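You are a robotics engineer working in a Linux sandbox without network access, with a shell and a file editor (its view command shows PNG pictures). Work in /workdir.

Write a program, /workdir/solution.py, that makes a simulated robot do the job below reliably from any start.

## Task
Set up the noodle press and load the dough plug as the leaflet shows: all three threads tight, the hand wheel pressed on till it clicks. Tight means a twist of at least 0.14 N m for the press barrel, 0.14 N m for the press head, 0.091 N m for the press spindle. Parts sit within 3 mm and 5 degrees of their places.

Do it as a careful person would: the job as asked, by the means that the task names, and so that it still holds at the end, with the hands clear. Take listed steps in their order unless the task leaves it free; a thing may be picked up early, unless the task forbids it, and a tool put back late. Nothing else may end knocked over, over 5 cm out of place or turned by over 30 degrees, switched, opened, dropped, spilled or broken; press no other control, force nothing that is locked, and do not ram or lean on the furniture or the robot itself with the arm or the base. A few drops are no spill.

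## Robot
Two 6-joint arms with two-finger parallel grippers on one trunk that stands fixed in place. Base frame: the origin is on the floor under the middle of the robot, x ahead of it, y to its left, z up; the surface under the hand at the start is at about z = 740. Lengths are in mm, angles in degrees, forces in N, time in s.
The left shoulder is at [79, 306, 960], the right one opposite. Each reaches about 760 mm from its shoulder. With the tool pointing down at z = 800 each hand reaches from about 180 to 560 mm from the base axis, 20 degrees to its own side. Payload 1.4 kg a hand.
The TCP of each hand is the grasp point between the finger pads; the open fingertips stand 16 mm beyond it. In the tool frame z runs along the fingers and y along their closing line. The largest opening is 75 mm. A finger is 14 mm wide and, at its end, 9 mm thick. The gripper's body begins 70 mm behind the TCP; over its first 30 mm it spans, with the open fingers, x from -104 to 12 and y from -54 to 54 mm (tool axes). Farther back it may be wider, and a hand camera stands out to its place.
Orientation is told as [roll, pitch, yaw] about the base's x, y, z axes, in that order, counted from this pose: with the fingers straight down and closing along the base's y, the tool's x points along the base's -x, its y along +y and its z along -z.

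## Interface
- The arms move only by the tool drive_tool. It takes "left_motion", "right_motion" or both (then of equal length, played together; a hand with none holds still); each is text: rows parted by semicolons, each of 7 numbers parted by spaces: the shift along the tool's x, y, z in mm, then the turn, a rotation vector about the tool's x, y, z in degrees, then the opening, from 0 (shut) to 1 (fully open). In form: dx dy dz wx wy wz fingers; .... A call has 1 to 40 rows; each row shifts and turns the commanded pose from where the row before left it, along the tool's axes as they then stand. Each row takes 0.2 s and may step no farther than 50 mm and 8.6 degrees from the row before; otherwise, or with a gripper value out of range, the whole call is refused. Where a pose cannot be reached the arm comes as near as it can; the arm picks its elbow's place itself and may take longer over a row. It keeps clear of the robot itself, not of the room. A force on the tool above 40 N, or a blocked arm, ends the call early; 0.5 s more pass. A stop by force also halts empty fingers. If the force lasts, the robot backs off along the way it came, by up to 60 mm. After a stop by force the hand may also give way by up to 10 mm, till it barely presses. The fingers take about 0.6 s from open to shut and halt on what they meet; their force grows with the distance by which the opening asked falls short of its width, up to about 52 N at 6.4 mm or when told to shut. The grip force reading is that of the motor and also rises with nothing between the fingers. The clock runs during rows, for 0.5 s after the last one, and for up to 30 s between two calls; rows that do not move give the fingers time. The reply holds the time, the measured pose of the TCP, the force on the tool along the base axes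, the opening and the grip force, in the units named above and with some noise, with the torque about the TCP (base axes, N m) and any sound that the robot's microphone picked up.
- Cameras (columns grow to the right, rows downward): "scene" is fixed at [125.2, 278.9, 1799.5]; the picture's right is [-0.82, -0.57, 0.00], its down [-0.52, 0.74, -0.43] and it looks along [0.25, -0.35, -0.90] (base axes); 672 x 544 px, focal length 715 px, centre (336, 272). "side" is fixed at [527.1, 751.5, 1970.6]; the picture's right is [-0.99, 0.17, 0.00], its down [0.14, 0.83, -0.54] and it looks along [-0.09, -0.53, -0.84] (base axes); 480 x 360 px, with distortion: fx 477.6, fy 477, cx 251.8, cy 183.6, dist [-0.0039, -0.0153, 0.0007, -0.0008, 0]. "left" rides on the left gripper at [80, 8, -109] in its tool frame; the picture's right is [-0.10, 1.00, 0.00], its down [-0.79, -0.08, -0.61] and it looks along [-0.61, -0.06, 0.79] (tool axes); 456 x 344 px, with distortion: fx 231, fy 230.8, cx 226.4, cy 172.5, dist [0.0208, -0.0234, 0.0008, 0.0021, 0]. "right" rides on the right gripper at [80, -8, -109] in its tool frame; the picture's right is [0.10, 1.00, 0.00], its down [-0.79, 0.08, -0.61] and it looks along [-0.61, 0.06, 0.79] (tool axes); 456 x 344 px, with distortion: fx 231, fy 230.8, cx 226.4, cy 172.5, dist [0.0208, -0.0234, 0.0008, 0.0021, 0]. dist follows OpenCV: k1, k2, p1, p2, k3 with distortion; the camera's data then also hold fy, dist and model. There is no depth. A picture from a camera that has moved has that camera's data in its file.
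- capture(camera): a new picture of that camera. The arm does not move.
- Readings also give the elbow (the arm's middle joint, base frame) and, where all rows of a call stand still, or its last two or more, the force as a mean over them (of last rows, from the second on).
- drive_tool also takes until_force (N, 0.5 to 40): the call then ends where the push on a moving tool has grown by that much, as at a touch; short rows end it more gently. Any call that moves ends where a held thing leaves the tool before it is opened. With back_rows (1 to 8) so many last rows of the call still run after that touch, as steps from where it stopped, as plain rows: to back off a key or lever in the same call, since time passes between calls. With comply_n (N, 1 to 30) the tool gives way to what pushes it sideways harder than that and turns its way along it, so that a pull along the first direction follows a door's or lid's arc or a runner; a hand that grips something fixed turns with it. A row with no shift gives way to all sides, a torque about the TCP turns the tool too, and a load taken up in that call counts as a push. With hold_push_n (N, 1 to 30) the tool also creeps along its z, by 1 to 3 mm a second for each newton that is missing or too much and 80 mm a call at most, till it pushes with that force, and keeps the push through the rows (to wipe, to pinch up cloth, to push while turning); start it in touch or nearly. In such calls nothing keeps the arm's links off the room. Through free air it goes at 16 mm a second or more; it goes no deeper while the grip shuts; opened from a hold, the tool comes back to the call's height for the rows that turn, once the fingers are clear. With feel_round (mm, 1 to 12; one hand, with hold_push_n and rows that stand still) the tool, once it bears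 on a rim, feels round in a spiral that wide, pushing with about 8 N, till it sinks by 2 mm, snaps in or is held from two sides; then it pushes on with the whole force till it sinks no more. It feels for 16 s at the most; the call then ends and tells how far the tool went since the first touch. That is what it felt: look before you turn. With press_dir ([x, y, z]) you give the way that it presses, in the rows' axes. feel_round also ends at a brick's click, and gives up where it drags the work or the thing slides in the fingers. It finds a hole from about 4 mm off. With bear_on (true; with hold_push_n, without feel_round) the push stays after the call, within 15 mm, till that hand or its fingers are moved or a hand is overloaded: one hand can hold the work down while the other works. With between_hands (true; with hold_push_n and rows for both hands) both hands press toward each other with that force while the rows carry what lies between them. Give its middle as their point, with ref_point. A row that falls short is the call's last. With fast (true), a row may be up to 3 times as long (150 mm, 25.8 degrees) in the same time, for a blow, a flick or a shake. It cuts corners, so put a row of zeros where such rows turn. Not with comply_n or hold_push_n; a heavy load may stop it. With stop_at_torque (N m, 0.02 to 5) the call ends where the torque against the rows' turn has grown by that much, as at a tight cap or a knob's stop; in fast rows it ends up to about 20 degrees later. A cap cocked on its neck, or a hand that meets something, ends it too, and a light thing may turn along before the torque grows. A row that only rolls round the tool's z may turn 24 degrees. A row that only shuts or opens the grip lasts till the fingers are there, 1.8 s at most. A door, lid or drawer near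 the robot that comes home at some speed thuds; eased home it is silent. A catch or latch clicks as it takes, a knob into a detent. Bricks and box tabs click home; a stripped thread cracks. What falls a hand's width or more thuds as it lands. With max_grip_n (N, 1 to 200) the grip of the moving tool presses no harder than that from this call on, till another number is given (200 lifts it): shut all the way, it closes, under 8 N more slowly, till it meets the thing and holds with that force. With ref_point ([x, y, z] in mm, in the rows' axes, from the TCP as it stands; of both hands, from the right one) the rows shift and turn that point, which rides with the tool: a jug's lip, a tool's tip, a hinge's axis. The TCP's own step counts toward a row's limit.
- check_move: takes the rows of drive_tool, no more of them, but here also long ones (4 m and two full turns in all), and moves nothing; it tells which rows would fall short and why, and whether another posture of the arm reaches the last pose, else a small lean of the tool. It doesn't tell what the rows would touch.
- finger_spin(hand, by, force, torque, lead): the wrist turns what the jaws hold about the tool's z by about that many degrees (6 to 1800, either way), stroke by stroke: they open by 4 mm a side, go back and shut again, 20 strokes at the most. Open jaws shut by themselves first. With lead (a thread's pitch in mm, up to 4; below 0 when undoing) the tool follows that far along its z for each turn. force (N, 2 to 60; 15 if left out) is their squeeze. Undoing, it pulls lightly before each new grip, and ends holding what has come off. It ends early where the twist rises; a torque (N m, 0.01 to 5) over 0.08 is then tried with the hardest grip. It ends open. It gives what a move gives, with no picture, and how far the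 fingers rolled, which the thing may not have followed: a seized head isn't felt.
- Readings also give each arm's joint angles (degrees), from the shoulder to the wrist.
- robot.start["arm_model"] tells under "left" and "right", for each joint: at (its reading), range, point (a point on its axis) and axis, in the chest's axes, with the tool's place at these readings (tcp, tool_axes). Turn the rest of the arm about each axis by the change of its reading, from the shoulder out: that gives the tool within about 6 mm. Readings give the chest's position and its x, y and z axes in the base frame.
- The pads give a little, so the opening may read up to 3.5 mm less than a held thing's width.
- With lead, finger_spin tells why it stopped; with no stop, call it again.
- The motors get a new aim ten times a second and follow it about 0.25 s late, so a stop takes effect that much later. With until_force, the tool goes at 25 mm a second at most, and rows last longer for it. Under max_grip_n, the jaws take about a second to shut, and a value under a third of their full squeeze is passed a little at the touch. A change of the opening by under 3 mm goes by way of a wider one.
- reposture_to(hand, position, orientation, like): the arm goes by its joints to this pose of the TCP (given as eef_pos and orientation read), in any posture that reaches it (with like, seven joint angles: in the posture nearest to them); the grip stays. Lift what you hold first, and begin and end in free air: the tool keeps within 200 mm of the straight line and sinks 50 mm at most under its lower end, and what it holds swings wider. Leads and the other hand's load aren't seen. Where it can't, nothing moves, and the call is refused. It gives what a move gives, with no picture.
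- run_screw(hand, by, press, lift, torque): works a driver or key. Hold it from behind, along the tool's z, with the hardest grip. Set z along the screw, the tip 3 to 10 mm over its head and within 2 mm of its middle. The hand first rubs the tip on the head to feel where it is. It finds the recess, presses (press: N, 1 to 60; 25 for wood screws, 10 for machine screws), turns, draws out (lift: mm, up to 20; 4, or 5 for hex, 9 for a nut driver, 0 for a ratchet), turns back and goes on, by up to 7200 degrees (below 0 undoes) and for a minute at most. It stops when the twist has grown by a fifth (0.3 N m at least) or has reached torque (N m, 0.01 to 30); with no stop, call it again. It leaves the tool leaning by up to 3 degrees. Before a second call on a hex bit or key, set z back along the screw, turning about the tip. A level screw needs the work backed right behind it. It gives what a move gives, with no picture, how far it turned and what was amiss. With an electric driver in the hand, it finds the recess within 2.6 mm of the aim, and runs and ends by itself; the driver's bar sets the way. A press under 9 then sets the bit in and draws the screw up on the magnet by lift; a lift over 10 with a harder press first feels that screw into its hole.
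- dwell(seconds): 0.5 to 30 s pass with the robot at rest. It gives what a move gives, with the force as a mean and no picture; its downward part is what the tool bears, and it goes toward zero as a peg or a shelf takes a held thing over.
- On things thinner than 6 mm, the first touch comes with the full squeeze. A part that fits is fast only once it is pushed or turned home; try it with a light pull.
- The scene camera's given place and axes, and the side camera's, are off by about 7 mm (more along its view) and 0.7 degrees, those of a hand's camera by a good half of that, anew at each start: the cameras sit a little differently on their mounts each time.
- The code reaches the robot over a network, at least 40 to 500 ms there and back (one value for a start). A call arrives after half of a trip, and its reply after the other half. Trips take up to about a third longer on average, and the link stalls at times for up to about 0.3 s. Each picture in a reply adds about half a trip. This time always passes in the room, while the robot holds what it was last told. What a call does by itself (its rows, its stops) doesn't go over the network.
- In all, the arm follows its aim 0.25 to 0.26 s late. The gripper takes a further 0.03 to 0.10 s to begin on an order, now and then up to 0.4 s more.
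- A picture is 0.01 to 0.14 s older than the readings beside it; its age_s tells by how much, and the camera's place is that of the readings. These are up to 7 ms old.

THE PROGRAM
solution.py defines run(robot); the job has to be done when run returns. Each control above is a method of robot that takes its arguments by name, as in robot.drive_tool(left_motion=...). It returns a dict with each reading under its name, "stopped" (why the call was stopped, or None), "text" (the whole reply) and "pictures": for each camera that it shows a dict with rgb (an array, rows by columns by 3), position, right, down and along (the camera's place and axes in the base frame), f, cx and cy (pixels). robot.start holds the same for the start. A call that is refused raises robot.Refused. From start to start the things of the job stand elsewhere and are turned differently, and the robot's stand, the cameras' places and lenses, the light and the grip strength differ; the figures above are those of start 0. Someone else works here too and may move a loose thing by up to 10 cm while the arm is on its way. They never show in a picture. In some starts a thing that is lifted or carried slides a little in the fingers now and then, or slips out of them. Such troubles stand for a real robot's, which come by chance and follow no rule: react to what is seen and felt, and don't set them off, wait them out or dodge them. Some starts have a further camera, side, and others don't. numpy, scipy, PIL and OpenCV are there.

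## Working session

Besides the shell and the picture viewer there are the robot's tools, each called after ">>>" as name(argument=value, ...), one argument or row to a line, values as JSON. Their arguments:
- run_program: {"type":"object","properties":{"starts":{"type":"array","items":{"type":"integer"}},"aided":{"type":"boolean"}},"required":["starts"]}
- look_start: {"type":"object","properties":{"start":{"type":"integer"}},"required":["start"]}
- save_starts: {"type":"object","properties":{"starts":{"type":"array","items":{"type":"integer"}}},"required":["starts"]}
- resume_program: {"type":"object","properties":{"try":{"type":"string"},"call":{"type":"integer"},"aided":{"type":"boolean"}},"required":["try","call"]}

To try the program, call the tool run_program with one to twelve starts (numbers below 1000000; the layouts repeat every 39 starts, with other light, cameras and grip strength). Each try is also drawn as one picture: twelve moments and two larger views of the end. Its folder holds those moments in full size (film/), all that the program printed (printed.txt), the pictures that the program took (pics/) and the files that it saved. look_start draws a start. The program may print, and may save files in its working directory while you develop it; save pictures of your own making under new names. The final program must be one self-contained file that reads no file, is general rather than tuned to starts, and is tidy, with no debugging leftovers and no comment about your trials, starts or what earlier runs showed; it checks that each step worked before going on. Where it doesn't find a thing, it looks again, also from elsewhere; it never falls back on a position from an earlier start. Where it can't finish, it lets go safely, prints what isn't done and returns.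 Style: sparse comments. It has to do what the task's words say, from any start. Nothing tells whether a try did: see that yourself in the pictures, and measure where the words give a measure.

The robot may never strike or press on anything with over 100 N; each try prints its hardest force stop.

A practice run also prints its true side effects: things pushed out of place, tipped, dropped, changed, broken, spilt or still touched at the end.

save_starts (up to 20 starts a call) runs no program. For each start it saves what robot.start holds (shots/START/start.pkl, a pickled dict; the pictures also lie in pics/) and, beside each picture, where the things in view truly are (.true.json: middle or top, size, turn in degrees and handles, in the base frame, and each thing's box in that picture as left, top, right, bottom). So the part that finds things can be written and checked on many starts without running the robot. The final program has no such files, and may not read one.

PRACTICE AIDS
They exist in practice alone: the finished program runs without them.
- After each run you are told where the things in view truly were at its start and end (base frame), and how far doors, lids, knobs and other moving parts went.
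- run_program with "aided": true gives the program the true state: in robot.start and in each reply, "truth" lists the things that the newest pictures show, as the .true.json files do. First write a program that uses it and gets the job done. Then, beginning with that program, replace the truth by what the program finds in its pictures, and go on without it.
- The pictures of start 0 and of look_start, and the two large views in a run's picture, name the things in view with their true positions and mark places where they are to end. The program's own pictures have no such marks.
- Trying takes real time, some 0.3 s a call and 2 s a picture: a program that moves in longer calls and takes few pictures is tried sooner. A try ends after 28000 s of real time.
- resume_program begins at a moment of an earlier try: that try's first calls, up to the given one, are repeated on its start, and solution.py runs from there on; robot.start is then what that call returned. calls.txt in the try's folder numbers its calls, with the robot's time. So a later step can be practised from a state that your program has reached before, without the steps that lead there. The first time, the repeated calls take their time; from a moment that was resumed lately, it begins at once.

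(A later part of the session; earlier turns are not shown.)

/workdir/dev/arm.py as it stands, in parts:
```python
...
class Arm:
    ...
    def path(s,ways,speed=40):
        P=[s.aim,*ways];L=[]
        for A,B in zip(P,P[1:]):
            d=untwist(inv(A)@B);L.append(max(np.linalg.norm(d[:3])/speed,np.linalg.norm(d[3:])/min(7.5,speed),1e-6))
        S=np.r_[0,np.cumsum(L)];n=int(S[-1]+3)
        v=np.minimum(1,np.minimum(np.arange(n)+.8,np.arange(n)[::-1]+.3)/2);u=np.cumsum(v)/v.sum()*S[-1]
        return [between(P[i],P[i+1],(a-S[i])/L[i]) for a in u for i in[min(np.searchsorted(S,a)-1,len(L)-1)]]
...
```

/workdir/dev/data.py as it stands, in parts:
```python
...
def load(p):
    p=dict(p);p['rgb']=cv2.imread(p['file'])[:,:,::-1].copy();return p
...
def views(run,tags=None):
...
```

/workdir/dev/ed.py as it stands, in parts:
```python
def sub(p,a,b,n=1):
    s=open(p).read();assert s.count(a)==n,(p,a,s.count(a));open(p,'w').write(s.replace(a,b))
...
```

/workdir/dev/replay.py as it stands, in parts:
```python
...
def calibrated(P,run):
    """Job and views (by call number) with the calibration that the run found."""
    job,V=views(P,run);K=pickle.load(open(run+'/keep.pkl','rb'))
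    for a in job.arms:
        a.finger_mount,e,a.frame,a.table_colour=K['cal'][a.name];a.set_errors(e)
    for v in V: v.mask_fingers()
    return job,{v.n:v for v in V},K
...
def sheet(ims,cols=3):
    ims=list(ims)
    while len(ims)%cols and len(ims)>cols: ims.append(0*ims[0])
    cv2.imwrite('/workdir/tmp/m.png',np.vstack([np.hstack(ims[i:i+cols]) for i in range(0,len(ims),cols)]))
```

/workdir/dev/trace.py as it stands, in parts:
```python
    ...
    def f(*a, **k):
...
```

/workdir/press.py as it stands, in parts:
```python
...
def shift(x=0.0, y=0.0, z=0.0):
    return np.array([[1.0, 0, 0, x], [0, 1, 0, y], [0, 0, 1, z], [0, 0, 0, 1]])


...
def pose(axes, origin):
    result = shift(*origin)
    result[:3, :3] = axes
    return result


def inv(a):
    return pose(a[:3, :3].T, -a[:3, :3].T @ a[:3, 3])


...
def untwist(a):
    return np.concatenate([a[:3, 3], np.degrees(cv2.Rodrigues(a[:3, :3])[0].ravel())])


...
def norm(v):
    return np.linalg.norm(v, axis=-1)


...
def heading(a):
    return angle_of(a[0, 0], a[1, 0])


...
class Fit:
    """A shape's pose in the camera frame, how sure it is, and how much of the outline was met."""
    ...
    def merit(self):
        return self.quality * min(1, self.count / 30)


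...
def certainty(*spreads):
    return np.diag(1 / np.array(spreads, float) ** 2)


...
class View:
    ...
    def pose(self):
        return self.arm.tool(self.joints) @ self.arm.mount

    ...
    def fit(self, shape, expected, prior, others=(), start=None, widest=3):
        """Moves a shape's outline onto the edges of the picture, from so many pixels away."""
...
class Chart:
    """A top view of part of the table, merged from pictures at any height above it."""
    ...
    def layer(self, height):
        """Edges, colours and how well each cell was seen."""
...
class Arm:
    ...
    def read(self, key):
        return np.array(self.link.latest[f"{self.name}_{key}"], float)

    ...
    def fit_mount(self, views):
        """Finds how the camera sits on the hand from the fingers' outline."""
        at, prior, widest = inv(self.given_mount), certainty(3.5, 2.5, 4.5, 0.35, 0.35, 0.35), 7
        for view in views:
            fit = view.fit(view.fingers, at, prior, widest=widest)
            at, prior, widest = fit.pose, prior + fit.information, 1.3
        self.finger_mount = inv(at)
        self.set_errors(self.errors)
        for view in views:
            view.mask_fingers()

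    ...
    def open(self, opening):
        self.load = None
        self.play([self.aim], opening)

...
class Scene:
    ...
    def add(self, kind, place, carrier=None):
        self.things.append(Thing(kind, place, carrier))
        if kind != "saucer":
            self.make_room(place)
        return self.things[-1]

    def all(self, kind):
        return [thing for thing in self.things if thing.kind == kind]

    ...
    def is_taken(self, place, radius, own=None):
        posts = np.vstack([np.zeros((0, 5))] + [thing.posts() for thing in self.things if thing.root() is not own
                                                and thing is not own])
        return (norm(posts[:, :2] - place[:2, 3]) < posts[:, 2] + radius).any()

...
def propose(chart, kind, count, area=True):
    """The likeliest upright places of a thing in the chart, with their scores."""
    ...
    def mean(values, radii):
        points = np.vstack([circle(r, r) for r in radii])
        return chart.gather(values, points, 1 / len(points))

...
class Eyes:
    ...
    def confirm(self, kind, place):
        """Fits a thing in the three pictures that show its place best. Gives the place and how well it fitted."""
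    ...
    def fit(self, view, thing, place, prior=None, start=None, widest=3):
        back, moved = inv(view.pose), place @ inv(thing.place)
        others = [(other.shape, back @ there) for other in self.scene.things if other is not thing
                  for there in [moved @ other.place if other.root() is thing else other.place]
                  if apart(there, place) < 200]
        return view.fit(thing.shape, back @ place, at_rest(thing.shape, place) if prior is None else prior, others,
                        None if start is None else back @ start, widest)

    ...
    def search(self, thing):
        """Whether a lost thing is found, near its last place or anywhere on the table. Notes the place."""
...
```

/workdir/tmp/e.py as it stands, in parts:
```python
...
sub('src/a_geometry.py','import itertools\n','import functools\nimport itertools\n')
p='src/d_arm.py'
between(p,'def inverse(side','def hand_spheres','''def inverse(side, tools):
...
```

```bash
cd /workdir && cat dev/replay.py dev/ed.py dev/hook.py dev/trace.py dev/wraps.py tmp/mt.py tmp/plat.py tmp/v.py build.py; ls runs | tail -30; df -h . | tail -1
```

```text
import pickle,glob,os,cv2,numpy as np
def load(run):
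    L=pickle.load(open(f'{run}/log.pkl','rb'))
    F=sorted([f for f in glob.glob(f'{run}/pics/*.png') if not os.path.basename(f).startswith('000')],key=lambda f:int(os.path.basename(f).split('_')[0]))
    C=[l for l in L if l['name']=='capture'];F=F[len(F)-len(C):]
    for l,f in zip(C,F): l['file']=f
    return L
def reply(l):
    r=dict(l['r'])
    if 'file' in l:
        c=l['k']['camera'];r['pictures']={c:{**r['pictures'][c],'rgb':cv2.imread(l['file'])[:,:,::-1].copy()}}
    return r
class End(Exception): pass
class Replay:
    class Refused(Exception): pass
    def __init__(s,run): s.L=load(run);s.start=s.L[0]['r'];s.i=0
    def __getattr__(s,name):
        def f(**k):
            s.i+=1
            if s.i>=len(s.L) or s.L[s.i]['name']!=name: raise End(s.i)
            return reply(s.L[s.i])
        return f
def views(P,run):
    """Job and all views of a logged run, without running the program."""
    R=Replay(run);job=P.Job(R);V=[]
    for i,l in enumerate(R.L):
        if 'left_eef_pos' in l['r']: job.link.latest=l['r']
        if 'file' in l:
            c=l['k']['camera'];a=[a for a in job.arms if a.name==c][0];v=P.View(a,reply(l)['pictures'][c]);v.truth=l['r'].get('truth');v.n=i;V.append(v)
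    return job,V
def calibrated(P,run):
    """Job and views (by call number) with the calibration that the run found."""
    job,V=views(P,run);K=pickle.load(open(run+'/keep.pkl','rb'))
    for a in job.arms:
        a.finger_mount,e,a.frame,a.table_colour=K['cal'][a.name];a.set_errors(e)
    for v in V: v.mask_fingers()
    return job,{v.n:v for v in V},K
def drawn(v,items,zoom=4,size=440,box=None):
    im=cv2.resize((255*(v.rgb[:,:,::-1]/255)**.7).astype(np.uint8),None,fx=zoom,fy=zoom,interpolation=cv2.INTER_CUBIC);pts=[]
    for (shape,at),col in zip(items,[(0,0,255),(0,255,0),(255,0,0),(255,0,255),(0,255,255)]*9):
        px=v.outline(shape,at)[1];pts+=list(px)
        for u,w in px: cv2.circle(im,(int((u+.5)*zoom),int((w+.5)*zoom)),2,col,-1)
    if pts:
        c=(np.min(pts,0)+np.max(pts,0))/2;r=box or max(45,(np.max(pts,0)-np.min(pts,0)).max()/2+10);c=np.clip(c,r,None)
        im=im[int((c[1]-r)*zoom):int((c[1]+r)*zoom),int((c[0]-r)*zoom):int((c[0]+r)*zoom)]
    im=cv2.resize(im,None,fx=size/max(im.shape),fy=size/max(im.shape),interpolation=cv2.INTER_AREA)
    out=np.zeros((size,size,3),np.uint8);out[:im.shape[0],:im.shape[1]]=im[:size,:size];cv2.putText(out,str(v.n),(5,18),0,.6,(0,255,255),2);return out
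def sheet(ims,cols=3):
    ims=list(ims)
    while len(ims)%cols and len(ims)>cols: ims.append(0*ims[0])
    cv2.imwrite('/workdir/tmp/m.png',np.vstack([np.hstack(ims[i:i+cols]) for i in range(0,len(ims),cols)]))
def sub(p,a,b,n=1):
    s=open(p).read();assert s.count(a)==n,(p,a,s.count(a));open(p,'w').write(s.replace(a,b))
def between(p,a,z,b):
    s=open(p).read();i=s.index(a);j=s.index(z,i) if z else len(s);open(p,'w').write(s[:i]+b+s[j:])


# ---- development hook (not part of the final program) ----
import pickle, traceback, time
np.set_printoptions(suppress=True, precision=2, linewidth=200)
KEEP = {}
class Logged:
    def __init__(s, robot):
        s.robot, s.start, s.Refused, s.log = robot, robot.start, robot.Refused, []
        s.note('start', {}, robot.start)
    def note(s, name, k, r):
        s.log.append(dict(name=name, k=k, r={**r, 'pictures': {c: {a: b for a, b in p.items() if a != 'rgb' or name == 'start' and c in ('left', 'right')} for c, p in r.get('pictures', {}).items()}}))
    def __getattr__(s, name):
        def f(**k):
            r = getattr(s.robot, name)(**k); s.note(name, k, r); return r
        return f
_run = run
def run(robot):
    L = KEEP['robot'] = Logged(robot); t0 = time.process_time()
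    try: _run(L)
    except Exception: print(traceback.format_exc()[-1200:])
    finally:
        pickle.dump(L.log, open('log.pkl', 'wb'))
        pickle.dump({k: v for k, v in KEEP.items() if k not in ('robot', 'job')}, open('keep.pkl', 'wb'))
        print('cpu %.0f calls %d' % (time.process_time() - t0, len(L.log)))

_TF = open('trace.txt', 'w', buffering=1)
_NAMES = {'foot': 'press foot', 'dish': 'noodle dish', 'leg': 'press leg', 'cradle': 'press cradle', 'die': 'noodle die', 'plug': 'dough plug', 'piston': 'piston', 'barrel': 'press barrel', 'head': 'press head', 'spindle': 'press spindle', 'wheel': 'hand wheel', 'rack': 'pin rack', 'saucer': 'dough saucer'}
def _f(v, n=1): return '[' + ' '.join('%.*f' % (n, x) for x in np.ravel(v)) + ']'
def TR(*a):
    L = KEEP['robot'].log
    t = next(l['r']['t'] for l in reversed(L) if 't' in l['r'])
    print('%4d %6.1f' % (len(L) - 1, t), *a, file=_TF)
def _tru(thing, place=None):
    place = thing.place if place is None else place
    T = KEEP['robot'].log[-1]['r'].get('truth') or []
    T = [t for t in T if t['name'] == _NAMES[thing.kind]]
    if not T: return ''
    t = min(T, key=lambda t: norm(np.array(t['centre'][:2]) - place[:2, 3]))
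    W = shift(*t['centre'][:2], t['foot_top_z'][0]) @ rz(t['yaw'])
    if thing.kind == 'cradle': W = W @ shift(0, -16.5)
    return 'true%s t%s err%s' % (_f(W[:3, 3], 0), t['tilt'], _f(place[:3, 3] - W[:3, 3]))
def _pl(p): return '%s y%.0f l%.1f' % (_f(p[:3, 3]), heading(p), lean(p))
def _wrap(cls, name, before=None, after=None):
    old = getattr(cls, name, None)
    if old is None: return
    def f(*a, **k):
        if before:
            try: TR(name, before(*a, **k))
            except Exception as e: TR(name, 'trace?', repr(e))
        try: r = old(*a, **k)
        except Trouble as e:
            TR(name, 'TROUBLE', e); raise
        if after:
            try: s = after(r, *a, **k)
            except Exception as e: s = 'trace? ' + repr(e)
            if s is not None: TR('  ' + name, s)
        return r
    setattr(cls, name, f)
def _arm(a): return 'F%s Mz%.2f w%.1f z%.1f' % (_f(a.read('contact_force'), 0), a.read('torque')[2], a.read('grip_width'), a.tool()[2, 3])
_fit0 = Eyes.fit
_M = []; _V = []
def _fit(s, view, thing, *a, **k):
    r = _fit0(s, view, thing, *a, **k); _M.append(r)
    KEEP.setdefault('fits', []).append((view.n, thing.kind, inv(view.pose) @ a[0], r.pose, r.quality, r.count, [(o.kind, inv(view.pose) @ o.place) for o in s.scene.things if o is not thing and apart(o.place, a[0]) < 200], a[1] if len(a) > 1 else None))
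    return r
_look0 = Arm.look
def _look(a):
    v = _look0(a); v.n = len(KEEP['robot'].log) - 1; _V[:] = [v]; return v
Arm.look = _look
Eyes.fit = _fit
def _ms():
    s = 'q%.2f/%d' % (_M[0].quality, _M[0].count) if _M else ''
    if len(_M) > 1: s += ' best%.2f of %d' % (max(f.merit() for f in _M), len(_M))
    _M.clear(); return s
def _prep(r, e):
    KEEP['cal'] = {a.name: (a.finger_mount, a.errors, a.frame, a.table_colour) for a in e.arms}
    KEEP['things'] = [(t.kind, t.place) for t in e.scene.things]; KEEP['leaflet'] = e.scene.leaflet; KEEP['spots'] = e.bare_spots
    return 'cpu%.0f leaflet %s\n' % (time.process_time(), _pl(e.scene.leaflet)) + '\n'.join('      %s %s %s' % (t.kind, _pl(t.place), _tru(t)) for t in e.scene.things)
def _snap(j):
    KEEP.setdefault('scenes', []).append((len(KEEP['robot'].log) - 1, [(t.kind, t.place, t.carrier and j.scene.things.index(t.carrier)) for t in j.scene.things]))
_wrap(Eyes, 'prepare', None, _prep)
_wrap(Arm, 'calibrate', None, lambda r, a, S, p: '%s n%d %s %s' % (a.name, len(S), _f(r[1], 0), _f(a.errors)))
_wrap(Eyes, 'track', None, lambda r, e, v, t, *a: '%s %s %s %s %s' % (t.kind, r, _ms(), _pl(t.place), _tru(t)))
_wrap(Eyes, 'search', lambda e, t: '!! %s cpu%.0f' % (t.kind, time.process_time()), lambda r, e, t: '!! %s %s %s cpu%.0f' % (r, _pl(t.place), _tru(t), time.process_time()))
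_wrap(Eyes, 'suspects', None, lambda r, e, v, t, *a: '%s %s %s' % (_ms(), [_pl(p) for p in r[:2]], _tru(t)))
_wrap(Eyes, 'examine', None, lambda r, e, t, p: '%s %s' % (_ms(), None if r is None else _pl(r)))
_wrap(Eyes, 'look_for', lambda e, a, t: '!! ' + t.kind)
_wrap(Job, 'fit_part', lambda j, s, t, *a: (_snap(j), '======== ' + s.kind + ' cpu%.0f' % time.process_time())[1])
_wrap(Job, 'transfer'); _wrap(Job, 'withdraw', lambda j: 'END %d left' % len(j.to_do()))
_wrap(Job, 'recover', lambda j, s, t, k: '!! %s %s' % (t.kind, _tru(t)))
_wrap(Job, 'put', lambda j, a, s, b, g=None: '%s %s' % ('berth' if g else '!! halt', _pl(b().place)))
_wrap(Job, 'take_hold', None, lambda a, j, s, t, b: '%s tilt%.0f q%s left%s' % (a.name, lean(a.tool() @ ry(180)), _f(a.joints(), 0), _f(untwist(inv(a.tool()) @ a.tool(a.aim)))))
_wrap(Job, 'close_in', None, lambda r, *a: None if r else '!! False')
_old_il = Job.inspect_load
def _il(j, v, s):
    _M.clear(); h0 = v.arm.hold; f0 = v.arm.first_hold; k0 = len(KEEP.get('fits', [])); r = _old_il(j, v, s); t = v.arm.load; del KEEP['fits'][k0 + 1:]
    TR('  load', _ms(), '' if r else '!! poor', '' if f0 is v.arm.first_hold else '!! slid', 'd', _f(untwist(inv(h0) @ v.arm.hold)), _pl(t.place), _tru(t)); return r
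Job.inspect_load = _il
_wrap(Job, 'line_up', None, lambda r, j, a, *k: '%s tilt%.0f q%s bias%s' % (r, lean(a.tool() @ ry(180)), _f(a.joints(), 0), _f(a.bias)))
_wrap(Job, 'sink', None, lambda r, j, a, tool, e, *k: '%s off%s %s %s' % (r or '!! False', _f((a.tool() - tool)[:3, 3]), _arm(a), _tru(a.load, a.tool() @ a.hold)))
_wrap(Job, 'snap', None, lambda r, j, a, *k: '%s %s' % (r or '!! False', _tru(a.load)))
_wrap(Arm, 'feel_round', None, lambda r, a, tool, rad, f: None if rad == 1 and f < 5 else 'r%.1f f%.1f %s %s %s' % (rad, f, _arm(a), _tru(a.load, a.tool() @ a.hold), a.link.heard))
_wrap(Thread, 'tighten', None, lambda r, t: '%s %.0f %s' % (r or '!! False', t.thing.screwed_in, _tru(t.thing)))
def _chk(r, j, a, s, t, k):
    v = _V[-1]; f = _M[-1]; n = len(_M); _M.clear()
    return '%s q%.2f/%d %s %s' % ('!! %d fits' % n if n > 1 else '', f.quality, f.count, _f(untwist(inv(t.place) @ v.pose @ f.pose)), _tru(t))
_wrap(Job, 'check', lambda *a: _M.clear() or '', _chk)
_wrap(Arm, 'shut', None, lambda r, a, f: _arm(a))
_old_play = Arm.play
def _play(a, rows, opening=None, **k):
    r = _old_play(a, rows, opening, **k)
    if r or 'stop_at_torque' in k or len(rows) <= 3 and a.load and a.load.kind in ('barrel', 'head', 'spindle') and abs(a.read('torque')[2]) > .12:
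        TR('    play', len(rows), ('!! ' if r and 'torque' not in r else '') + (r or '').split(';')[0][-50:], _arm(a), 'q5 %.0f' % a.joints()[5], 'lag%s' % _f(a.aim - a.joints()), _tru(a.load, a.tool() @ a.hold) if a.load else '')
    return r
Arm.play = _play
import sys,glob;sys.path[:0]=['/workdir','/workdir/dev']
import press as P,numpy as np,replay,cv2
np.set_printoptions(suppress=True,precision=2,linewidth=200)
ims=[]
for run in sorted(glob.glob('runs/03[24]_start*')):
    job,V,K=replay.calibrated(P,run)
    for a in job.arms:
        vs=[v for v in V.values() if v.arm is a][:8]
        at=P.inv(a.finger_mount);q=[v.fit(v.fingers,at,P.certainty(*[.01]*6),widest=.7).quality for v in vs]
        print(run[5:],a.name,P.untwist(a.given_mount@at),'q %.2f'%np.mean(q), P.untwist(P.inv(a.given_mount)@a.finger_mount)[3:])
        if run.endswith('034_start15'):
            for v in vs[:2]+vs[4:5]:
                im=cv2.resize((255*(v.rgb[:,:,::-1]/255)**.6).astype(np.uint8),None,fx=1.4,fy=1.4,interpolation=cv2.INTER_CUBIC)
                for u,w in v.outline(v.fingers,at)[1]: cv2.circle(im,(int((u+.5)*1.4),int((w+.5)*1.4)),1,(0,255,0),-1)
                ims.append(im)
replay.sheet(ims,3)
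import sys,glob,re;sys.path[:0]=['/workdir','/workdir/dev']
import press as P,numpy as np,replay,cv2
np.set_printoptions(suppress=True,precision=1,linewidth=200)
for run in sorted(glob.glob('runs/034_start*')):
    job,V,K=replay.calibrated(P,run);err=re.search(r'foot .*err\[(.*)\]',open(run+'/trace.txt').read())[1]
    out=[]
    for z in (857,795):
      xs=np.arange(125,200,.5);acc=0*xs;n=0
      for v in V.values():
        c=v.pose[:3,3]
        if (z==857)!=(c[0]<150) or c[2]<870 or 150<c[0]<175: continue
        ys=np.arange(-440,440,4.);pts=np.stack(np.broadcast_arrays(xs[:,None],ys,z),-1);s=P.apply(P.inv(v.pose),pts);px=v.project(s)
        ok=((px>3)&(px<v.size-4)).all(-1).all(0)&(s[...,2]>20).all(0)
        if ok.sum()<10: continue
        g=cv2.remap(v.image,np.float32(px[:,ok]),None,cv2.INTER_LINEAR).mean(-1);d=np.median(np.gradient(g,axis=0),1)
        if d.max()>3: out.append((z,v.arm.name[0],xs[d.argmax()]))
    print(run[8:],err,[(z,h,np.median([o[2] for o in out if o[:2]==(z,h)]),len([o for o in out if o[:2]==(z,h)])) for z in (857,795) for h in 'rl' if any(o[:2]==(z,h) for o in out)],'chest',job.link.latest.get('chest position'))
import sys;sys.path[:0]=['/workdir','/workdir/dev']
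import press as P,numpy as np,replay,cv2
ims=[]
for a in sys.argv[1:]:
    run,ns=a.split(':');job,V,K=replay.calibrated(P,'runs/'+run.replace('_','_start'))
    for n in map(int,ns.split(',')):
        v=V[n];im=cv2.resize((255*(v.rgb[:,:,::-1]/255)**.75).astype(np.uint8),None,fx=1.4,fy=1.4,interpolation=cv2.INTER_CUBIC);seen=set()
        for f in K['fits']:
            if f[0]==n and f[1] not in seen:
                seen.add(f[1])
                for u,w in v.outline(P.SHAPES[f[1]],f[3])[1]: cv2.circle(im,(int((u+.5)*1.4),int((w+.5)*1.4)),1,(0,255,0),-1)
        cv2.putText(im,run+' %d'%n,(5,18),0,.6,(0,255,255),2);ims.append(im)
replay.sheet(ims,3)
import glob,sys
src=''.join(open(f).read() for f in sorted(glob.glob('/workdir/src/*.py')))
open('/workdir/press.py','w').write(src)
open('/workdir/solution.py','w').write(src+''.join(open('/workdir/dev/%s.py'%n).read() for n in sys.argv[1:]))
030_start5
031_start0
031_start1
031_start3
031_start5
032_start0
032_start1
032_start10
032_start11
032_start12
032_start13
032_start2
032_start4
032_start6
032_start7
032_start8
032_start9
033_start0
034_start1
034_start13
034_start14
034_start15
034_start16
034_start17
034_start18
034_start19
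034_start22
034_start4
034_start8
034_start9
/dev/vda        252G  2.5G   79G   4% /
```

```bash
cd /workdir && cat > tmp/mt2.py <<'E'
import sys,glob,itertools,time;sys.path[:0]=['/workdir','/workdir/dev']
import press as P,numpy as np,replay,cv2
np.set_printoptions(suppress=True,precision=2,linewidth=200)
for run in sorted(glob.glob('runs/03[24]_start*')):
    job,V=replay.views(P,run)
    for a in job.arms:
        vs=[v for v in V if v.arm is a][:8]
        at0=P.inv(a.given_mount);prior=P.certainty(3.5,2.5,4.5,.35,.35,.35)
        t=time.time()
        fits=[vs[0].fit(vs[0].fingers,at0,prior,start=at0@P.shift(*o),widest=5) for o in itertools.product((-7,0,7),(-5,0,5),(-9,0,9))]
        b=max(fits,key=P.Fit.merit)
        print(run[5:],a.name,P.untwist(a.given_mount@b.pose),'best %.2f'%b.merit(),'n good',sum(P.norm(P.untwist(P.inv(b.pose)@f.pose)[:3])<1 for f in fits),'second',max([f.merit() for f in fits if P.norm(P.untwist(P.inv(b.pose)@f.pose)[:3])>2],default=0).__round__(2),'%.1fs'%(time.time()-t))
E
python tmp/mt2.py
```

```text
032_start0 right [-1.87  5.07  1.99  0.14  0.04  0.24] best 0.90 n good 14 second 0.52 0.4s
032_start0 left [-3.75 -0.56  6.35  0.12 -0.04  0.02] best 0.91 n good 19 second 0.61 0.4s
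032_start1 right [-2.73 -0.8  -0.85  0.12 -0.19  0.06] best 0.89 n good 26 second 0.51 0.3s
032_start1 left [-1.52  1.71 -0.34 -0.15  0.03  0.33] best 0.90 n good 23 second 0.61 0.4s
032_start10 right [-8.3  -0.51 13.78  0.14  0.04  0.16] best 0.89 n good 11 second 0.5 0.4s
032_start10 left [ 1.83  2.38 -1.46 -0.18  0.18 -0.11] best 0.91 n good 20 second 0.6 0.3s
032_start11 right [ 0.69  0.29  1.91  0.07  0.16 -0.08] best 0.89 n good 25 second 0.4 0.3s
032_start11 left [ 1.91 -1.76  0.71 -0.07  0.34  0.06] best 0.90 n good 18 second 0.61 0.3s
032_start12 right [ 7.46  2.6  -2.82  0.    0.14 -0.01] best 0.90 n good 13 second 0.54 0.3s
032_start12 left [-1.45 -1.38 -0.3  -0.07  0.08  0.08] best 0.91 n good 17 second 0.58 0.3s
032_start13 right [ 0.25 -1.72 -0.65  0.49 -0.26 -0.3 ] best 0.88 n good 20 second 0.52 0.4s
032_start13 left [-4.75 -0.48  6.74  0.09 -0.01  0.06] best 0.91 n good 22 second 0.56 0.4s
032_start2 right [-5.55  4.88  3.39  0.28  0.26 -0.06] best 0.90 n good 13 second 0.54 0.4s
032_start2 left [ 0.64 -1.29 -3.75 -0.08 -0.04 -0.22] best 0.91 n good 18 second 0.58 0.4s
032_start4 right [ 0.23  2.66 -2.63  0.14 -0.17 -0.04] best 0.90 n good 20 second 0.58 0.3s
032_start4 left [-3.26  0.51 -2.83 -0.03 -0.21  0.12] best 0.91 n good 22 second 0.56 0.3s
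032_start6 right [-3.28  3.71  7.47  0.14  0.06  0.05] best 0.91 n good 16 second 0.5 0.4s
032_start6 left [-4.94 -3.35  4.27  0.1  -0.05 -0.01] best 0.91 n good 14 second 0.65 0.4s
032_start7 right [-0.13 -2.25 -2.33 -0.02  0.31 -0.03] best 0.91 n good 20 second 0.51 0.4s
032_start7 left [-0.88 -3.78  2.54  0.02  0.14  0.  ] best 0.91 n good 17 second 0.57 0.4s
032_start8 right [-5.11 -0.39  8.61  0.03  0.3   0.14] best 0.90 n good 18 second 0.56 0.4s
032_start8 left [-1.19  0.93  2.23 -0.11  0.01  0.09] best 0.90 n good 19 second 0.64 0.4s
032_start9 right [-6.26  0.01  6.46 -0.35 -0.03  0.19] best 0.90 n good 17 second 0.58 0.3s
032_start9 left [ 4.65 -0.87 -7.37  0.12 -0.08  0.09] best 0.91 n good 20 second 0.56 0.4s
034_start1 right [-2.71 -0.79 -0.84  0.15 -0.2   0.08] best 0.89 n good 24 second 0.51 0.4s
034_start1 left [-1.52  1.72 -0.33 -0.15  0.03  0.34] best 0.90 n good 23 second 0.63 0.3s
034_start13 right [ 0.24 -1.72 -0.65  0.49 -0.26 -0.31] best 0.88 n good 19 second 0.55 0.4s
034_start13 left [-4.74 -0.48  6.71  0.08 -0.01  0.06] best 0.91 n good 23 second 0.56 0.4s
034_start14 right [-1.38 -0.77 -0.56 -0.01  0.36  0.37] best 0.89 n good 24 second 0.53 0.3s
034_start14 left [ 1.75  0.85  5.64 -0.1   0.24 -0.06] best 0.90 n good 21 second 0.58 0.4s
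034_start15 right [-3.5   0.56  4.51  0.16  0.13  0.01] best 0.90 n good 20 second 0.5 0.3s
034_start15 left [ 9.35  1.33  1.23 -0.36  0.16  0.36] best 0.91 n good 13 second 0.51 0.3s
034_start16 right [-7.21  0.43  4.07  0.28  0.41 -0.08] best 0.91 n good 16 second 0.55 0.3s
034_start16 left [-3.34 -1.08  3.38 -0.09  0.19  0.16] best 0.90 n good 20 second 0.61 0.4s
034_start17 right [ 0.04  3.56 -0.9   0.35 -0.04 -0.03] best 0.91 n good 19 second 0.5 0.3s
034_start17 left [ 2.24  0.98 -4.   -0.02  0.44 -0.09] best 0.90 n good 26 second 0.47 0.3s
034_start18 right [ 1.01 -5.27 -3.76 -0.1  -0.38  0.23] best 0.89 n good 17 second 0.52 0.3s
034_start18 left [-3.22 -3.8   1.48  0.03 -0.08  0.03] best 0.91 n good 16 second 0.6 0.3s
034_start19 right [-2.95 -4.45  3.87  0.53  0.15 -0.09] best 0.91 n good 13 second 0.55 0.3s
034_start19 left [-3.32  2.57  9.16 -0.21  0.12  0.13] best 0.91 n good 16 second 0.62 0.3s
034_start22 right [-4.49 -1.7   1.19  0.07  0.02  0.03] best 0.90 n good 21 second 0.54 0.4s
034_start22 left [ 3.18 -1.47 -3.62  0.69  0.31 -0.4 ] best 0.91 n good 23 second 0.57 0.4s
034_start4 right [ 0.24  2.67 -2.65  0.13 -0.16 -0.03] best 0.90 n good 20 second 0.58 0.3s
034_start4 left [-3.26  0.51 -2.85 -0.05 -0.23  0.1 ] best 0.91 n good 22 second 0.55 0.3s
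034_start8 right [-5.11 -0.4   8.6   0.04  0.29  0.13] best 0.90 n good 19 second 0.57 0.3s
034_start8 left [-1.19  0.92  2.22 -0.1   0.02  0.08] best 0.90 n good 17 second 0.59 0.3s
034_start9 right [-6.26  0.02  6.45 -0.35 -0.03  0.2 ] best 0.90 n good 17 second 0.58 0.4s
034_start9 left [ 4.66 -0.86 -7.38  0.13 -0.06  0.1 ] best 0.91 n good 20 second 0.56 0.4s
```

```bash
cd /workdir && python - <<'E'
import sys;sys.path.insert(0,'dev')
from ed import *
sub('src/d_arm.py','''        at, prior, widest = inv(self.given_mount), certainty(3.5, 2.5, 4.5, 0.35, 0.35, 0.35), 7
        for view in views:
            fit = view.fit(view.fingers, at, prior, widest=widest)
            at, prior, widest = fit.pose, prior + fit.information, 1.3
''','''        at, prior = inv(self.given_mount), certainty(3.5, 2.5, 4.5, 0.35, 0.35, 0.35)
        starts = [at @ shift(*offset) for offset in itertools.product((-7, 0, 7), (-5, 0, 5), (-9, 0, 9))]
        at = max((views[0].fit(views[0].fingers, at, prior, (), start, 5) for start in starts), key=Fit.merit).pose
        for view in views:
            fit = view.fit(view.fingers, at, prior, widest=1.3)
            at, prior = fit.pose, prior + fit.information
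''')
E
python build.py hook trace wraps; python tmp/plat.py
cat > tmp/fr.py <<'E'
import sys,glob,re,pickle;sys.path[:0]=['/workdir','/workdir/dev']
import press as P,numpy as np
np.set_printoptions(suppress=True,precision=1,linewidth=200)
for run in sorted(glob.glob('runs/03[24]_start*')):
    K=pickle.load(open(run+'/keep.pkl','rb'));err=re.search(r'foot .*err\[(.*)\]',open(run+'/trace.txt').read())[1]
    foot=K['things'][0][1];fr=K['cal']['left'][2]
    print(run,err,'left foot - right foot',(P.inv(fr)@foot-foot)[:2,3],P.heading(fr).__round__(1),K['cal']['right'][1][9:15])
E
python tmp/fr.py
```

```text
_start1 -0.2 -4.8 0.0 [(795, 'r', np.float64(165.0), 13), (795, 'l', np.float64(157.5), 7)] chest [0.1, 0.0, 959.9]
_start13 2.7 -10.8 0.0 [(795, 'r', np.float64(168.0), 7), (795, 'l', np.float64(161.5), 2)] chest [0.3, 0.1, 960.0]
_start14 2.9 -4.0 0.0 [(795, 'r', np.float64(166.0), 7), (795, 'l', np.float64(165.25), 6)] chest [-0.0, 0.0, 960.0]
_start15 -26.3 4.9 0.0 [(795, 'r', np.float64(136.5), 3), (795, 'l', np.float64(136.0), 5)] chest [-0.0, 0.1, 960.1]
_start16 2.0 -0.7 0.0 [(857, 'l', np.float64(164.5), 2), (795, 'r', np.float64(164.0), 4), (795, 'l', np.float64(162.0), 11)] chest [-0.1, 0.0, 960.0]
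_start17 2.5 -2.4 0.0 [(795, 'r', np.float64(166.5), 11), (795, 'l', np.float64(164.5), 11)] chest [0.0, -0.1, 960.0]
_start18 13.7 -3.6 0.0 [(795, 'r', np.float64(181.5), 5), (795, 'l', np.float64(165.5), 1)] chest [0.0, 0.2, 959.9]
_start19 1.2 -0.8 0.0 [(795, 'r', np.float64(162.5), 11), (795, 'l', np.float64(164.0), 15)] chest [0.1, 0.0, 959.9]
_start22 -19.1 6.4 0.0 [(857, 'r', np.float64(145.0), 11), (857, 'l', np.float64(145.5), 5), (795, 'r', np.float64(144.0), 13), (795, 'l', np.float64(143.0), 5)] chest [0.0, -0.0, 960.0]
_start4 5.4 6.6 0.0 [(795, 'r', np.float64(166.75), 14), (795, 'l', np.float64(171.5), 19)] chest [0.1, -0.1, 959.9]
_start8 -9.6 -1.0 0.0 [(795, 'r', np.float64(151.5), 13), (795, 'l', np.float64(150.5), 3)] chest [0.1, 0.1, 960.1]
_start9 -10.5 3.6 0.0 [(795, 'r', np.float64(150.0), 1), (795, 'l', np.float64(151.5), 4)] chest [-0.0, 0.0, 959.9]
runs/032_start0 3.7 -2.2 0.0 left foot - right foot [-18.7   1.8] -0.4 [-0.1 -0.1  2.4  0.2 -1.1 -0. ]
runs/032_start1 -0.3 -4.5 0.0 left foot - right foot [-4.6  2.1] -0.6 [-0.1  0.1  2.6 -0.  -0.4  0. ]
runs/032_start10 -2.6 2.1 0.0 left foot - right foot [ 4.5 -0.1] -0.2 [ 0.   0.  -1.  -0.1 -0.7  0. ]
runs/032_start11 10.3 -4.6 0.0 left foot - right foot [3.8 8. ] -1.0 [-0.2 -0.1  4.3  0.  -0.9 -0. ]
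runs/032_start12 -7.9 7.0 0.0 left foot - right foot [ 0.4 -7.8] 0.8 [ 0.1  0.1  2.  -0.  -0.5 -0. ]
runs/032_start13 2.9 -10.6 0.0 left foot - right foot [-16.   13.2] -0.8 [-0.3  0.1  5.6  0.5 -1.2 -0. ]
runs/032_start2 -6.7 6.5 0.0 left foot - right foot [-1.3 -5.9] 0.1 [ 0.1 -0.1  0.  -0.1 -0.5 -0. ]
runs/032_start4 5.8 6.4 0.0 left foot - right foot [-27.2  -7.3] 0.9 [ 0.1 -0.3  5.3 -0.3 -0.9  0. ]
runs/032_start6 3.4 -1.7 0.0 left foot - right foot [-0.6  4.8] -0.3 [-0.1 -0.   0.5  0.  -0.6 -0. ]
runs/032_start7 -4.4 6.2 0.0 left foot - right foot [ -2.  -12.2] 0.5 [ 0.1 -0.1 -1.1 -0.2 -0.6 -0. ]
runs/032_start8 -9.3 -0.9 0.0 left foot - right foot [30.3 -1.9] 0.4 [ 0.2  0.   1.8  0.2 -0.9  0. ]
runs/032_start9 -10.7 3.5 0.0 left foot - right foot [16.8 -4.6] 0.4 [ 0.2  0.1  4.3  0.  -1.3  0. ]
runs/034_start1 -0.2 -4.8 0.0 left foot - right foot [-4.6  2.4] -0.6 [-0.1  0.1  2.4 -0.  -0.3  0. ]
runs/034_start13 2.7 -10.8 0.0 left foot - right foot [-16.4  14.4] -0.9 [-0.3  0.1  5.8  0.4 -1.3 -0. ]
runs/034_start14 2.9 -4.0 0.0 left foot - right foot [-12.9   5.6] -1.0 [-0.1  0.   3.5  0.2 -1.1 -0. ]
runs/034_start15 -26.3 4.9 0.0 left foot - right foot [26.2 -4.3] -0.9 [ 0.5  0.2 -0.8 -0.3 -1.   0. ]
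runs/034_start16 2.0 -0.7 0.0 left foot - right foot [-11.1   0.9] 0.1 [-0.  -0.   0.2  0.  -0.1 -0. ]
runs/034_start17 2.5 -2.4 0.0 left foot - right foot [-11.1  -1.3] 0.2 [-0.1 -0.   5.8  0.  -1.   0. ]
runs/034_start18 13.7 -3.6 0.0 left foot - right foot [-14.   2.] -0.5 [-0.3 -0.1  4.  -0.1 -1.  -0. ]
runs/034_start19 1.2 -0.8 0.0 left foot - right foot [1.9 4. ] 0.5 [-0.1  0.  -1.9  0.1 -0.3 -0. ]
runs/034_start22 -19.1 6.4 0.0 left foot - right foot [17.7 -5.8] -0.7 [ 0.3  0.3  1.2 -0.1 -1.1 -0. ]
runs/034_start4 5.4 6.6 0.0 left foot - right foot [-26.8  -7.5] 0.9 [ 0.  -0.3  4.5 -0.3 -0.9  0. ]
runs/034_start8 -9.6 -1.0 0.0 left foot - right foot [30.8 -1.4] 0.3 [ 0.2  0.   1.6  0.2 -0.9  0. ]
runs/034_start9 -10.5 3.6 0.0 left foot - right foot [16.7 -4.7] 0.3 [ 0.2  0.   3.9 -0.  -1.2  0. ]
```

```bash
cd /workdir && cat > tmp/plat2.py <<'E'
import sys,glob,re;sys.path[:0]=['/workdir','/workdir/dev']
import press as P,numpy as np,replay,cv2
np.set_printoptions(suppress=True,precision=2,linewidth=200)
ims=[]
for run in sorted(glob.glob('runs/03[24]_start*')):
    job,V,K=replay.calibrated(P,run);T=open(run+'/trace.txt').read();err=float(re.search(r'foot .*err\[(\S*)',T)[1]);n=int(re.search(r'(\d+) +\S+ +prepare',T)[1])
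    views=[v for v in V.values() if v.n<=n]
    out=[]
    for cond in (lambda v:v.pose[0,3]>180,):
        vs=[v for v in views if cond(v)]
        ch=P.Chart(vs,(110,-440),(215,440));e,c,w=ch.layer(55)
        s=(np.gradient(c.mean(2),axis=1)*(w>.005).all(1)[:,None]).sum(0)
        s2=e.real.mean(0)
        out+=[len(vs),int((w>.005).all(1).sum()),ch.grid[0,s.argmax(),0]-err,ch.grid[0,s2.argmax(),0]-err,s2.max()]
        ims.append(cv2.resize(np.uint8(np.clip(np.exp(c/2)*150,0,255)*(w>.005)[...,None])[:,:,::-1],None,fx=1.8,fy=1.8))
    print(run[5:],err,np.array(out))
replay.sheet(ims,24)
E
python tmp/plat2.py
```

```text
032_start0 3.7 [ 31.   352.   163.8  161.3    0.82]
032_start1 -0.3 [ 30.   352.   162.8  160.3    0.67]
032_start10 -2.6 [ 28.   352.   162.6  162.6    0.91]
032_start11 10.3 [ 32.   339.   162.2  162.2    0.87]
032_start12 -7.9 [ 36.   352.   162.9  165.4    0.86]
032_start13 2.9 [ 32.   315.   162.1  162.1    0.72]
032_start2 -6.7 [ 32.   352.   161.7  161.7    0.89]
032_start4 5.8 [ 28.   352.   161.7  164.2    0.81]
032_start6 3.4 [ 28.   303.   161.6  161.6    0.92]
032_start7 -4.4 [ 36.   320.   161.9  161.9    0.77]
032_start8 -9.3 [ 35.   269.   161.8  161.8    0.88]
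032_start9 -10.7 [ 30.   352.   160.7  160.7    0.91]
034_start1 -0.2 [ 30.   352.   162.7  162.7    0.67]
034_start13 2.7 [ 31.   352.   159.8  162.3    0.75]
034_start14 2.9 [ 75.   352.   162.1  162.1    0.87]
034_start15 -26.3 [ 54.   346.   163.8  163.8    0.82]
034_start16 2.0 [ 29.   352.   163.   163.     0.88]
034_start17 2.5 [ 30.   352.   162.5  162.5    0.92]
034_start18 13.7 [ 34.  352.  161.3 161.3   0.8]
034_start19 1.2 [ 31.   352.   161.3  161.3    0.86]
034_start22 -19.1 [ 27.   352.   161.6  164.1    0.85]
034_start4 5.4 [ 29.   352.   162.1  164.6    0.77]
034_start8 -9.6 [ 31.   263.   162.1  162.1    0.89]
034_start9 -10.5 [ 30.   352.   160.5  160.5    0.91]
```

View /workdir/tmp/m.png

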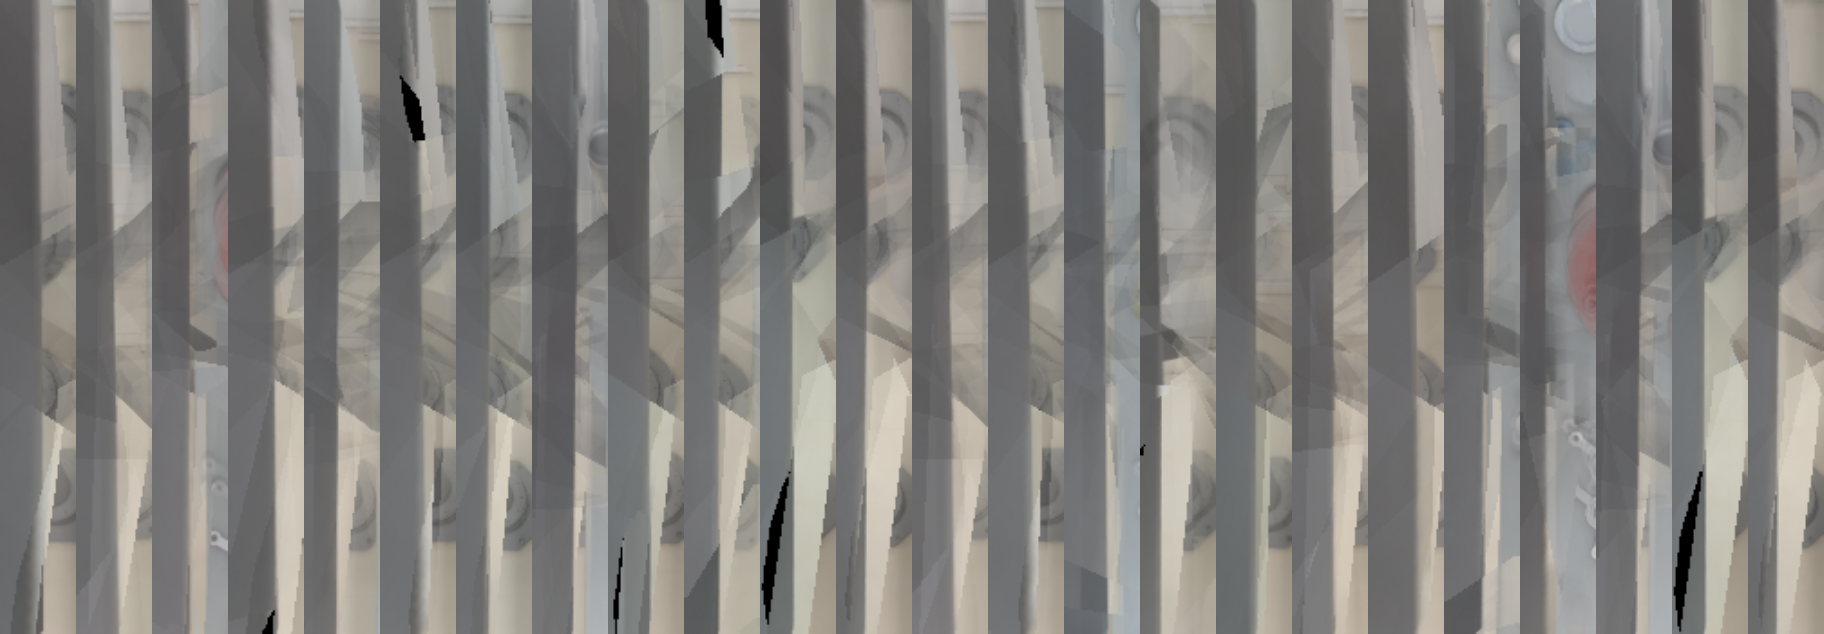

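```bash
cd /workdir && head -30 runs/034_start14/trace.txt | cut -c1-220; cat > tmp/rk.py <<'E'
import sys,glob,re;sys.path[:0]=['/workdir','/workdir/dev']
import press as P,numpy as np,replay,cv2
np.set_printoptions(suppress=True,precision=2,linewidth=200)
run='runs/034_start14'
job,V,K=replay.calibrated(P,run);T=open(run+'/trace.txt').read();n=int(re.search(r'(\d+) +\S+ +prepare',T)[1])
views=[v for v in V.values() if v.n<=n]
e=job.eyes;e.views=views[:34];job.scene.add(*K['things'][0]);job.scene.leaflet=K['leaflet']
ch=P.Chart(e.views,*P.TABLE_AREA)
for pl,s in P.propose(ch,'rack',8):
    print(pl[:3,3],P.heading(pl),s,job.scene.is_taken(pl,8),e.confirm('rack',pl)[1])
ed,c,w=ch.layer(26)
im=np.uint8(np.clip(np.exp(c/2)*130,0,255)*(w>.005)[...,None])[:,:,::-1]
cv2.imwrite('tmp/m.png',cv2.resize(np.hstack([im,np.repeat(np.uint8(abs(ed)*255)[...,None],3,2)]),None,fx=1.8,fy=1.8))
print([t for t in job.link.robot.start['truth'] if 'rack' in t['name']])
E
python tmp/rk.py
```

```text
  35   60.1   calibrate right n12 [6 4 6 10 1 2 10 5 4 4 5 6] [-0.0 1.0 -0.3 -0.7 1.1 0.6 -0.0 -0.2 0.3 -0.1 0.0 3.5 0.2 -1.1 -0.0 -0.5 0.2 -0.7 -0.1 -0.1 -0.0]
  70  125.3   calibrate left n13 [3 1 5 8 2 3 1 3 2 9 3 2 4] [0.0 1.0 0.3 2.2 1.1 2.2 0.2 -0.2 0.3 0.0 -0.3 3.9 -0.3 -1.2 -0.0 -0.3 -0.0 -0.8 -0.1 -0.1 -0.0]
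 172  361.4   prepare cpu73 leaflet [509.5 -44.9 740.0] y-1 l0.0
      foot [395.9 -59.0 740.0] y80 l0.0 true[393 -55 740] t0 err[2.9 -4.0 0.0]
      head [365.0 -338.7 740.0] y0 l0.0 true[364 -334 740] t0 err[1.0 -4.7 0.0]
      die [221.5 -87.5 740.0] y0 l0.0 true[221 -83 740] t0 err[0.5 -4.5 0.0]
      cradle [267.0 303.6 740.0] y101 l0.0 true[261 307 740] t0 err[5.8 -3.2 0.0]
      dish [272.2 165.1 740.0] y-0 l0.0 true[268 167 740] t0 err[4.2 -1.9 0.0]
      saucer [263.8 -433.3 740.0] y-0 l0.0 true[264 -430 740] t0 err[-0.2 -3.3 0.0]
      barrel [257.3 -243.9 740.0] y0 l0.0 true[257 -240 740] t0 err[0.3 -3.9 0.0]
      wheel [390.1 -225.7 740.0] y30 l0.0 true[387 -221 740] t0 err[3.1 -4.7 0.0]
      plug [491.3 -342.3 740.0] y0 l0.0 true[490 -338 740] t0 err[1.3 -4.3 0.0]
      spindle [439.0 314.4 740.0] y-0 l0.0 true[434 318 740] t0 err[5.0 -3.6 0.0]
      piston [286.9 -334.4 740.0] y0 l0.0 true[285 -331 740] t0 err[1.9 -3.4 0.0]
 172  361.4 fit_part ======== dish cpu73
 174  374.5   track dish True q0.86/214 [271.1 166.6 738.3] y0 l0.1 true[268 167 740] t0 err[3.1 -0.4 -1.7]
 174  374.5   track cradle True q0.84/497 [265.1 305.5 739.8] y101 l0.2 true[261 307 740] t0 err[4.0 -1.3 -0.2]
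 179  382.6   track dish True q0.86/202 [271.8 167.3 738.4] y0 l0.2 true[268 167 740] t0 err[3.8 0.3 -1.6]
 182  387.9   shut F[-1 0 0] Mz0.01 w3.7 z768.2
 182  387.9   take_hold left tilt22 q[39 39 107 50 101 55] left[-0.4 -1.4 1.0 0.2 -0.0 0.0]
 184  390.4   load q0.87/186 best0.87 of 81   d [-1.7 1.4 2.4 3.4 4.3 0.1] [269.7 170.0 772.9] y0 l5.6 true[267 169 769] t6 err[2.7 1.0 3.9]
 184  390.4 put berth [395.9 -59.0 754.0] y80 l0.0
 187  399.7   load q0.86/186 best0.86 of 81   d [0.3 -0.0 0.3 0.2 -0.7 -0.0] [395.9 -59.5 796.9] y-130 l1.1 true[394 -55 797] t1 err[1.9 -4.5 -0.1]
 187  399.7   track foot True q0.83/346 [395.0 -58.2 740.5] y80 l0.2 true[393 -55 740] t0 err[2.0 -3.2 0.5]
 192  409.6   load q0.85/186 best0.85 of 81   d [-0.1 -0.1 0.1 -0.1 0.2 0.1] [394.5 -58.2 767.7] y-130 l0.1 true[391 -55 767] t1 err[3.5 -3.2 0.7]
 192  409.6   track foot True q0.82/282 [396.4 -56.6 740.5] y80 l0.2 true[393 -55 740] t0 err[3.4 -1.6 0.5]
 192  409.6   line_up (150, None) tilt18 q[57 38 99 25 96 -59] bias[-0.1 -0.8 0.5 -0.6 0.1 -0.3]
 195  417.6   sink True off[-0.7 0.1 -1.3] F[1 0 1] Mz0.01 w3.7 z783.1 true[392 -55 754] t0 err[3.3 -1.6 -1.1]
 198  421.9 check 
 199  421.9   check  q0.88/203 [4.0 1.2 -1.0 0.7 -0.5 -0.0] true[393 -56 754] t0 err[3.4 -0.6 0.5]
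[437.5 167.5 740. ] 100.18904346573474 0.48751412971908603 False 0.74142206812338
[440.  147.5 740. ] 100.18904346573474 0.12501700578372021 False 0.0
[445.  117.5 740. ] 100.18904346573474 0.06696046527173316 False 0.5520327117500802
[432.5 187.5 740. ] 100.18904346573474 0.0655604972716069 False 0.3908652209836289
[427.5 215.  740. ] 100.18904346573474 0.02070823394410609 False 0.5988565862387715
[417.5 165.  740. ] 97.80359004988392 0.01797170266357251 False 0.42383028657828153
[447.5  97.5 740. ] 100.18904346573474 -0.07708131380432498 False 0.0
[420. 145. 740.] 97.80359004988392 -0.08783999606586951 False 0.4317430409164855
[]
```

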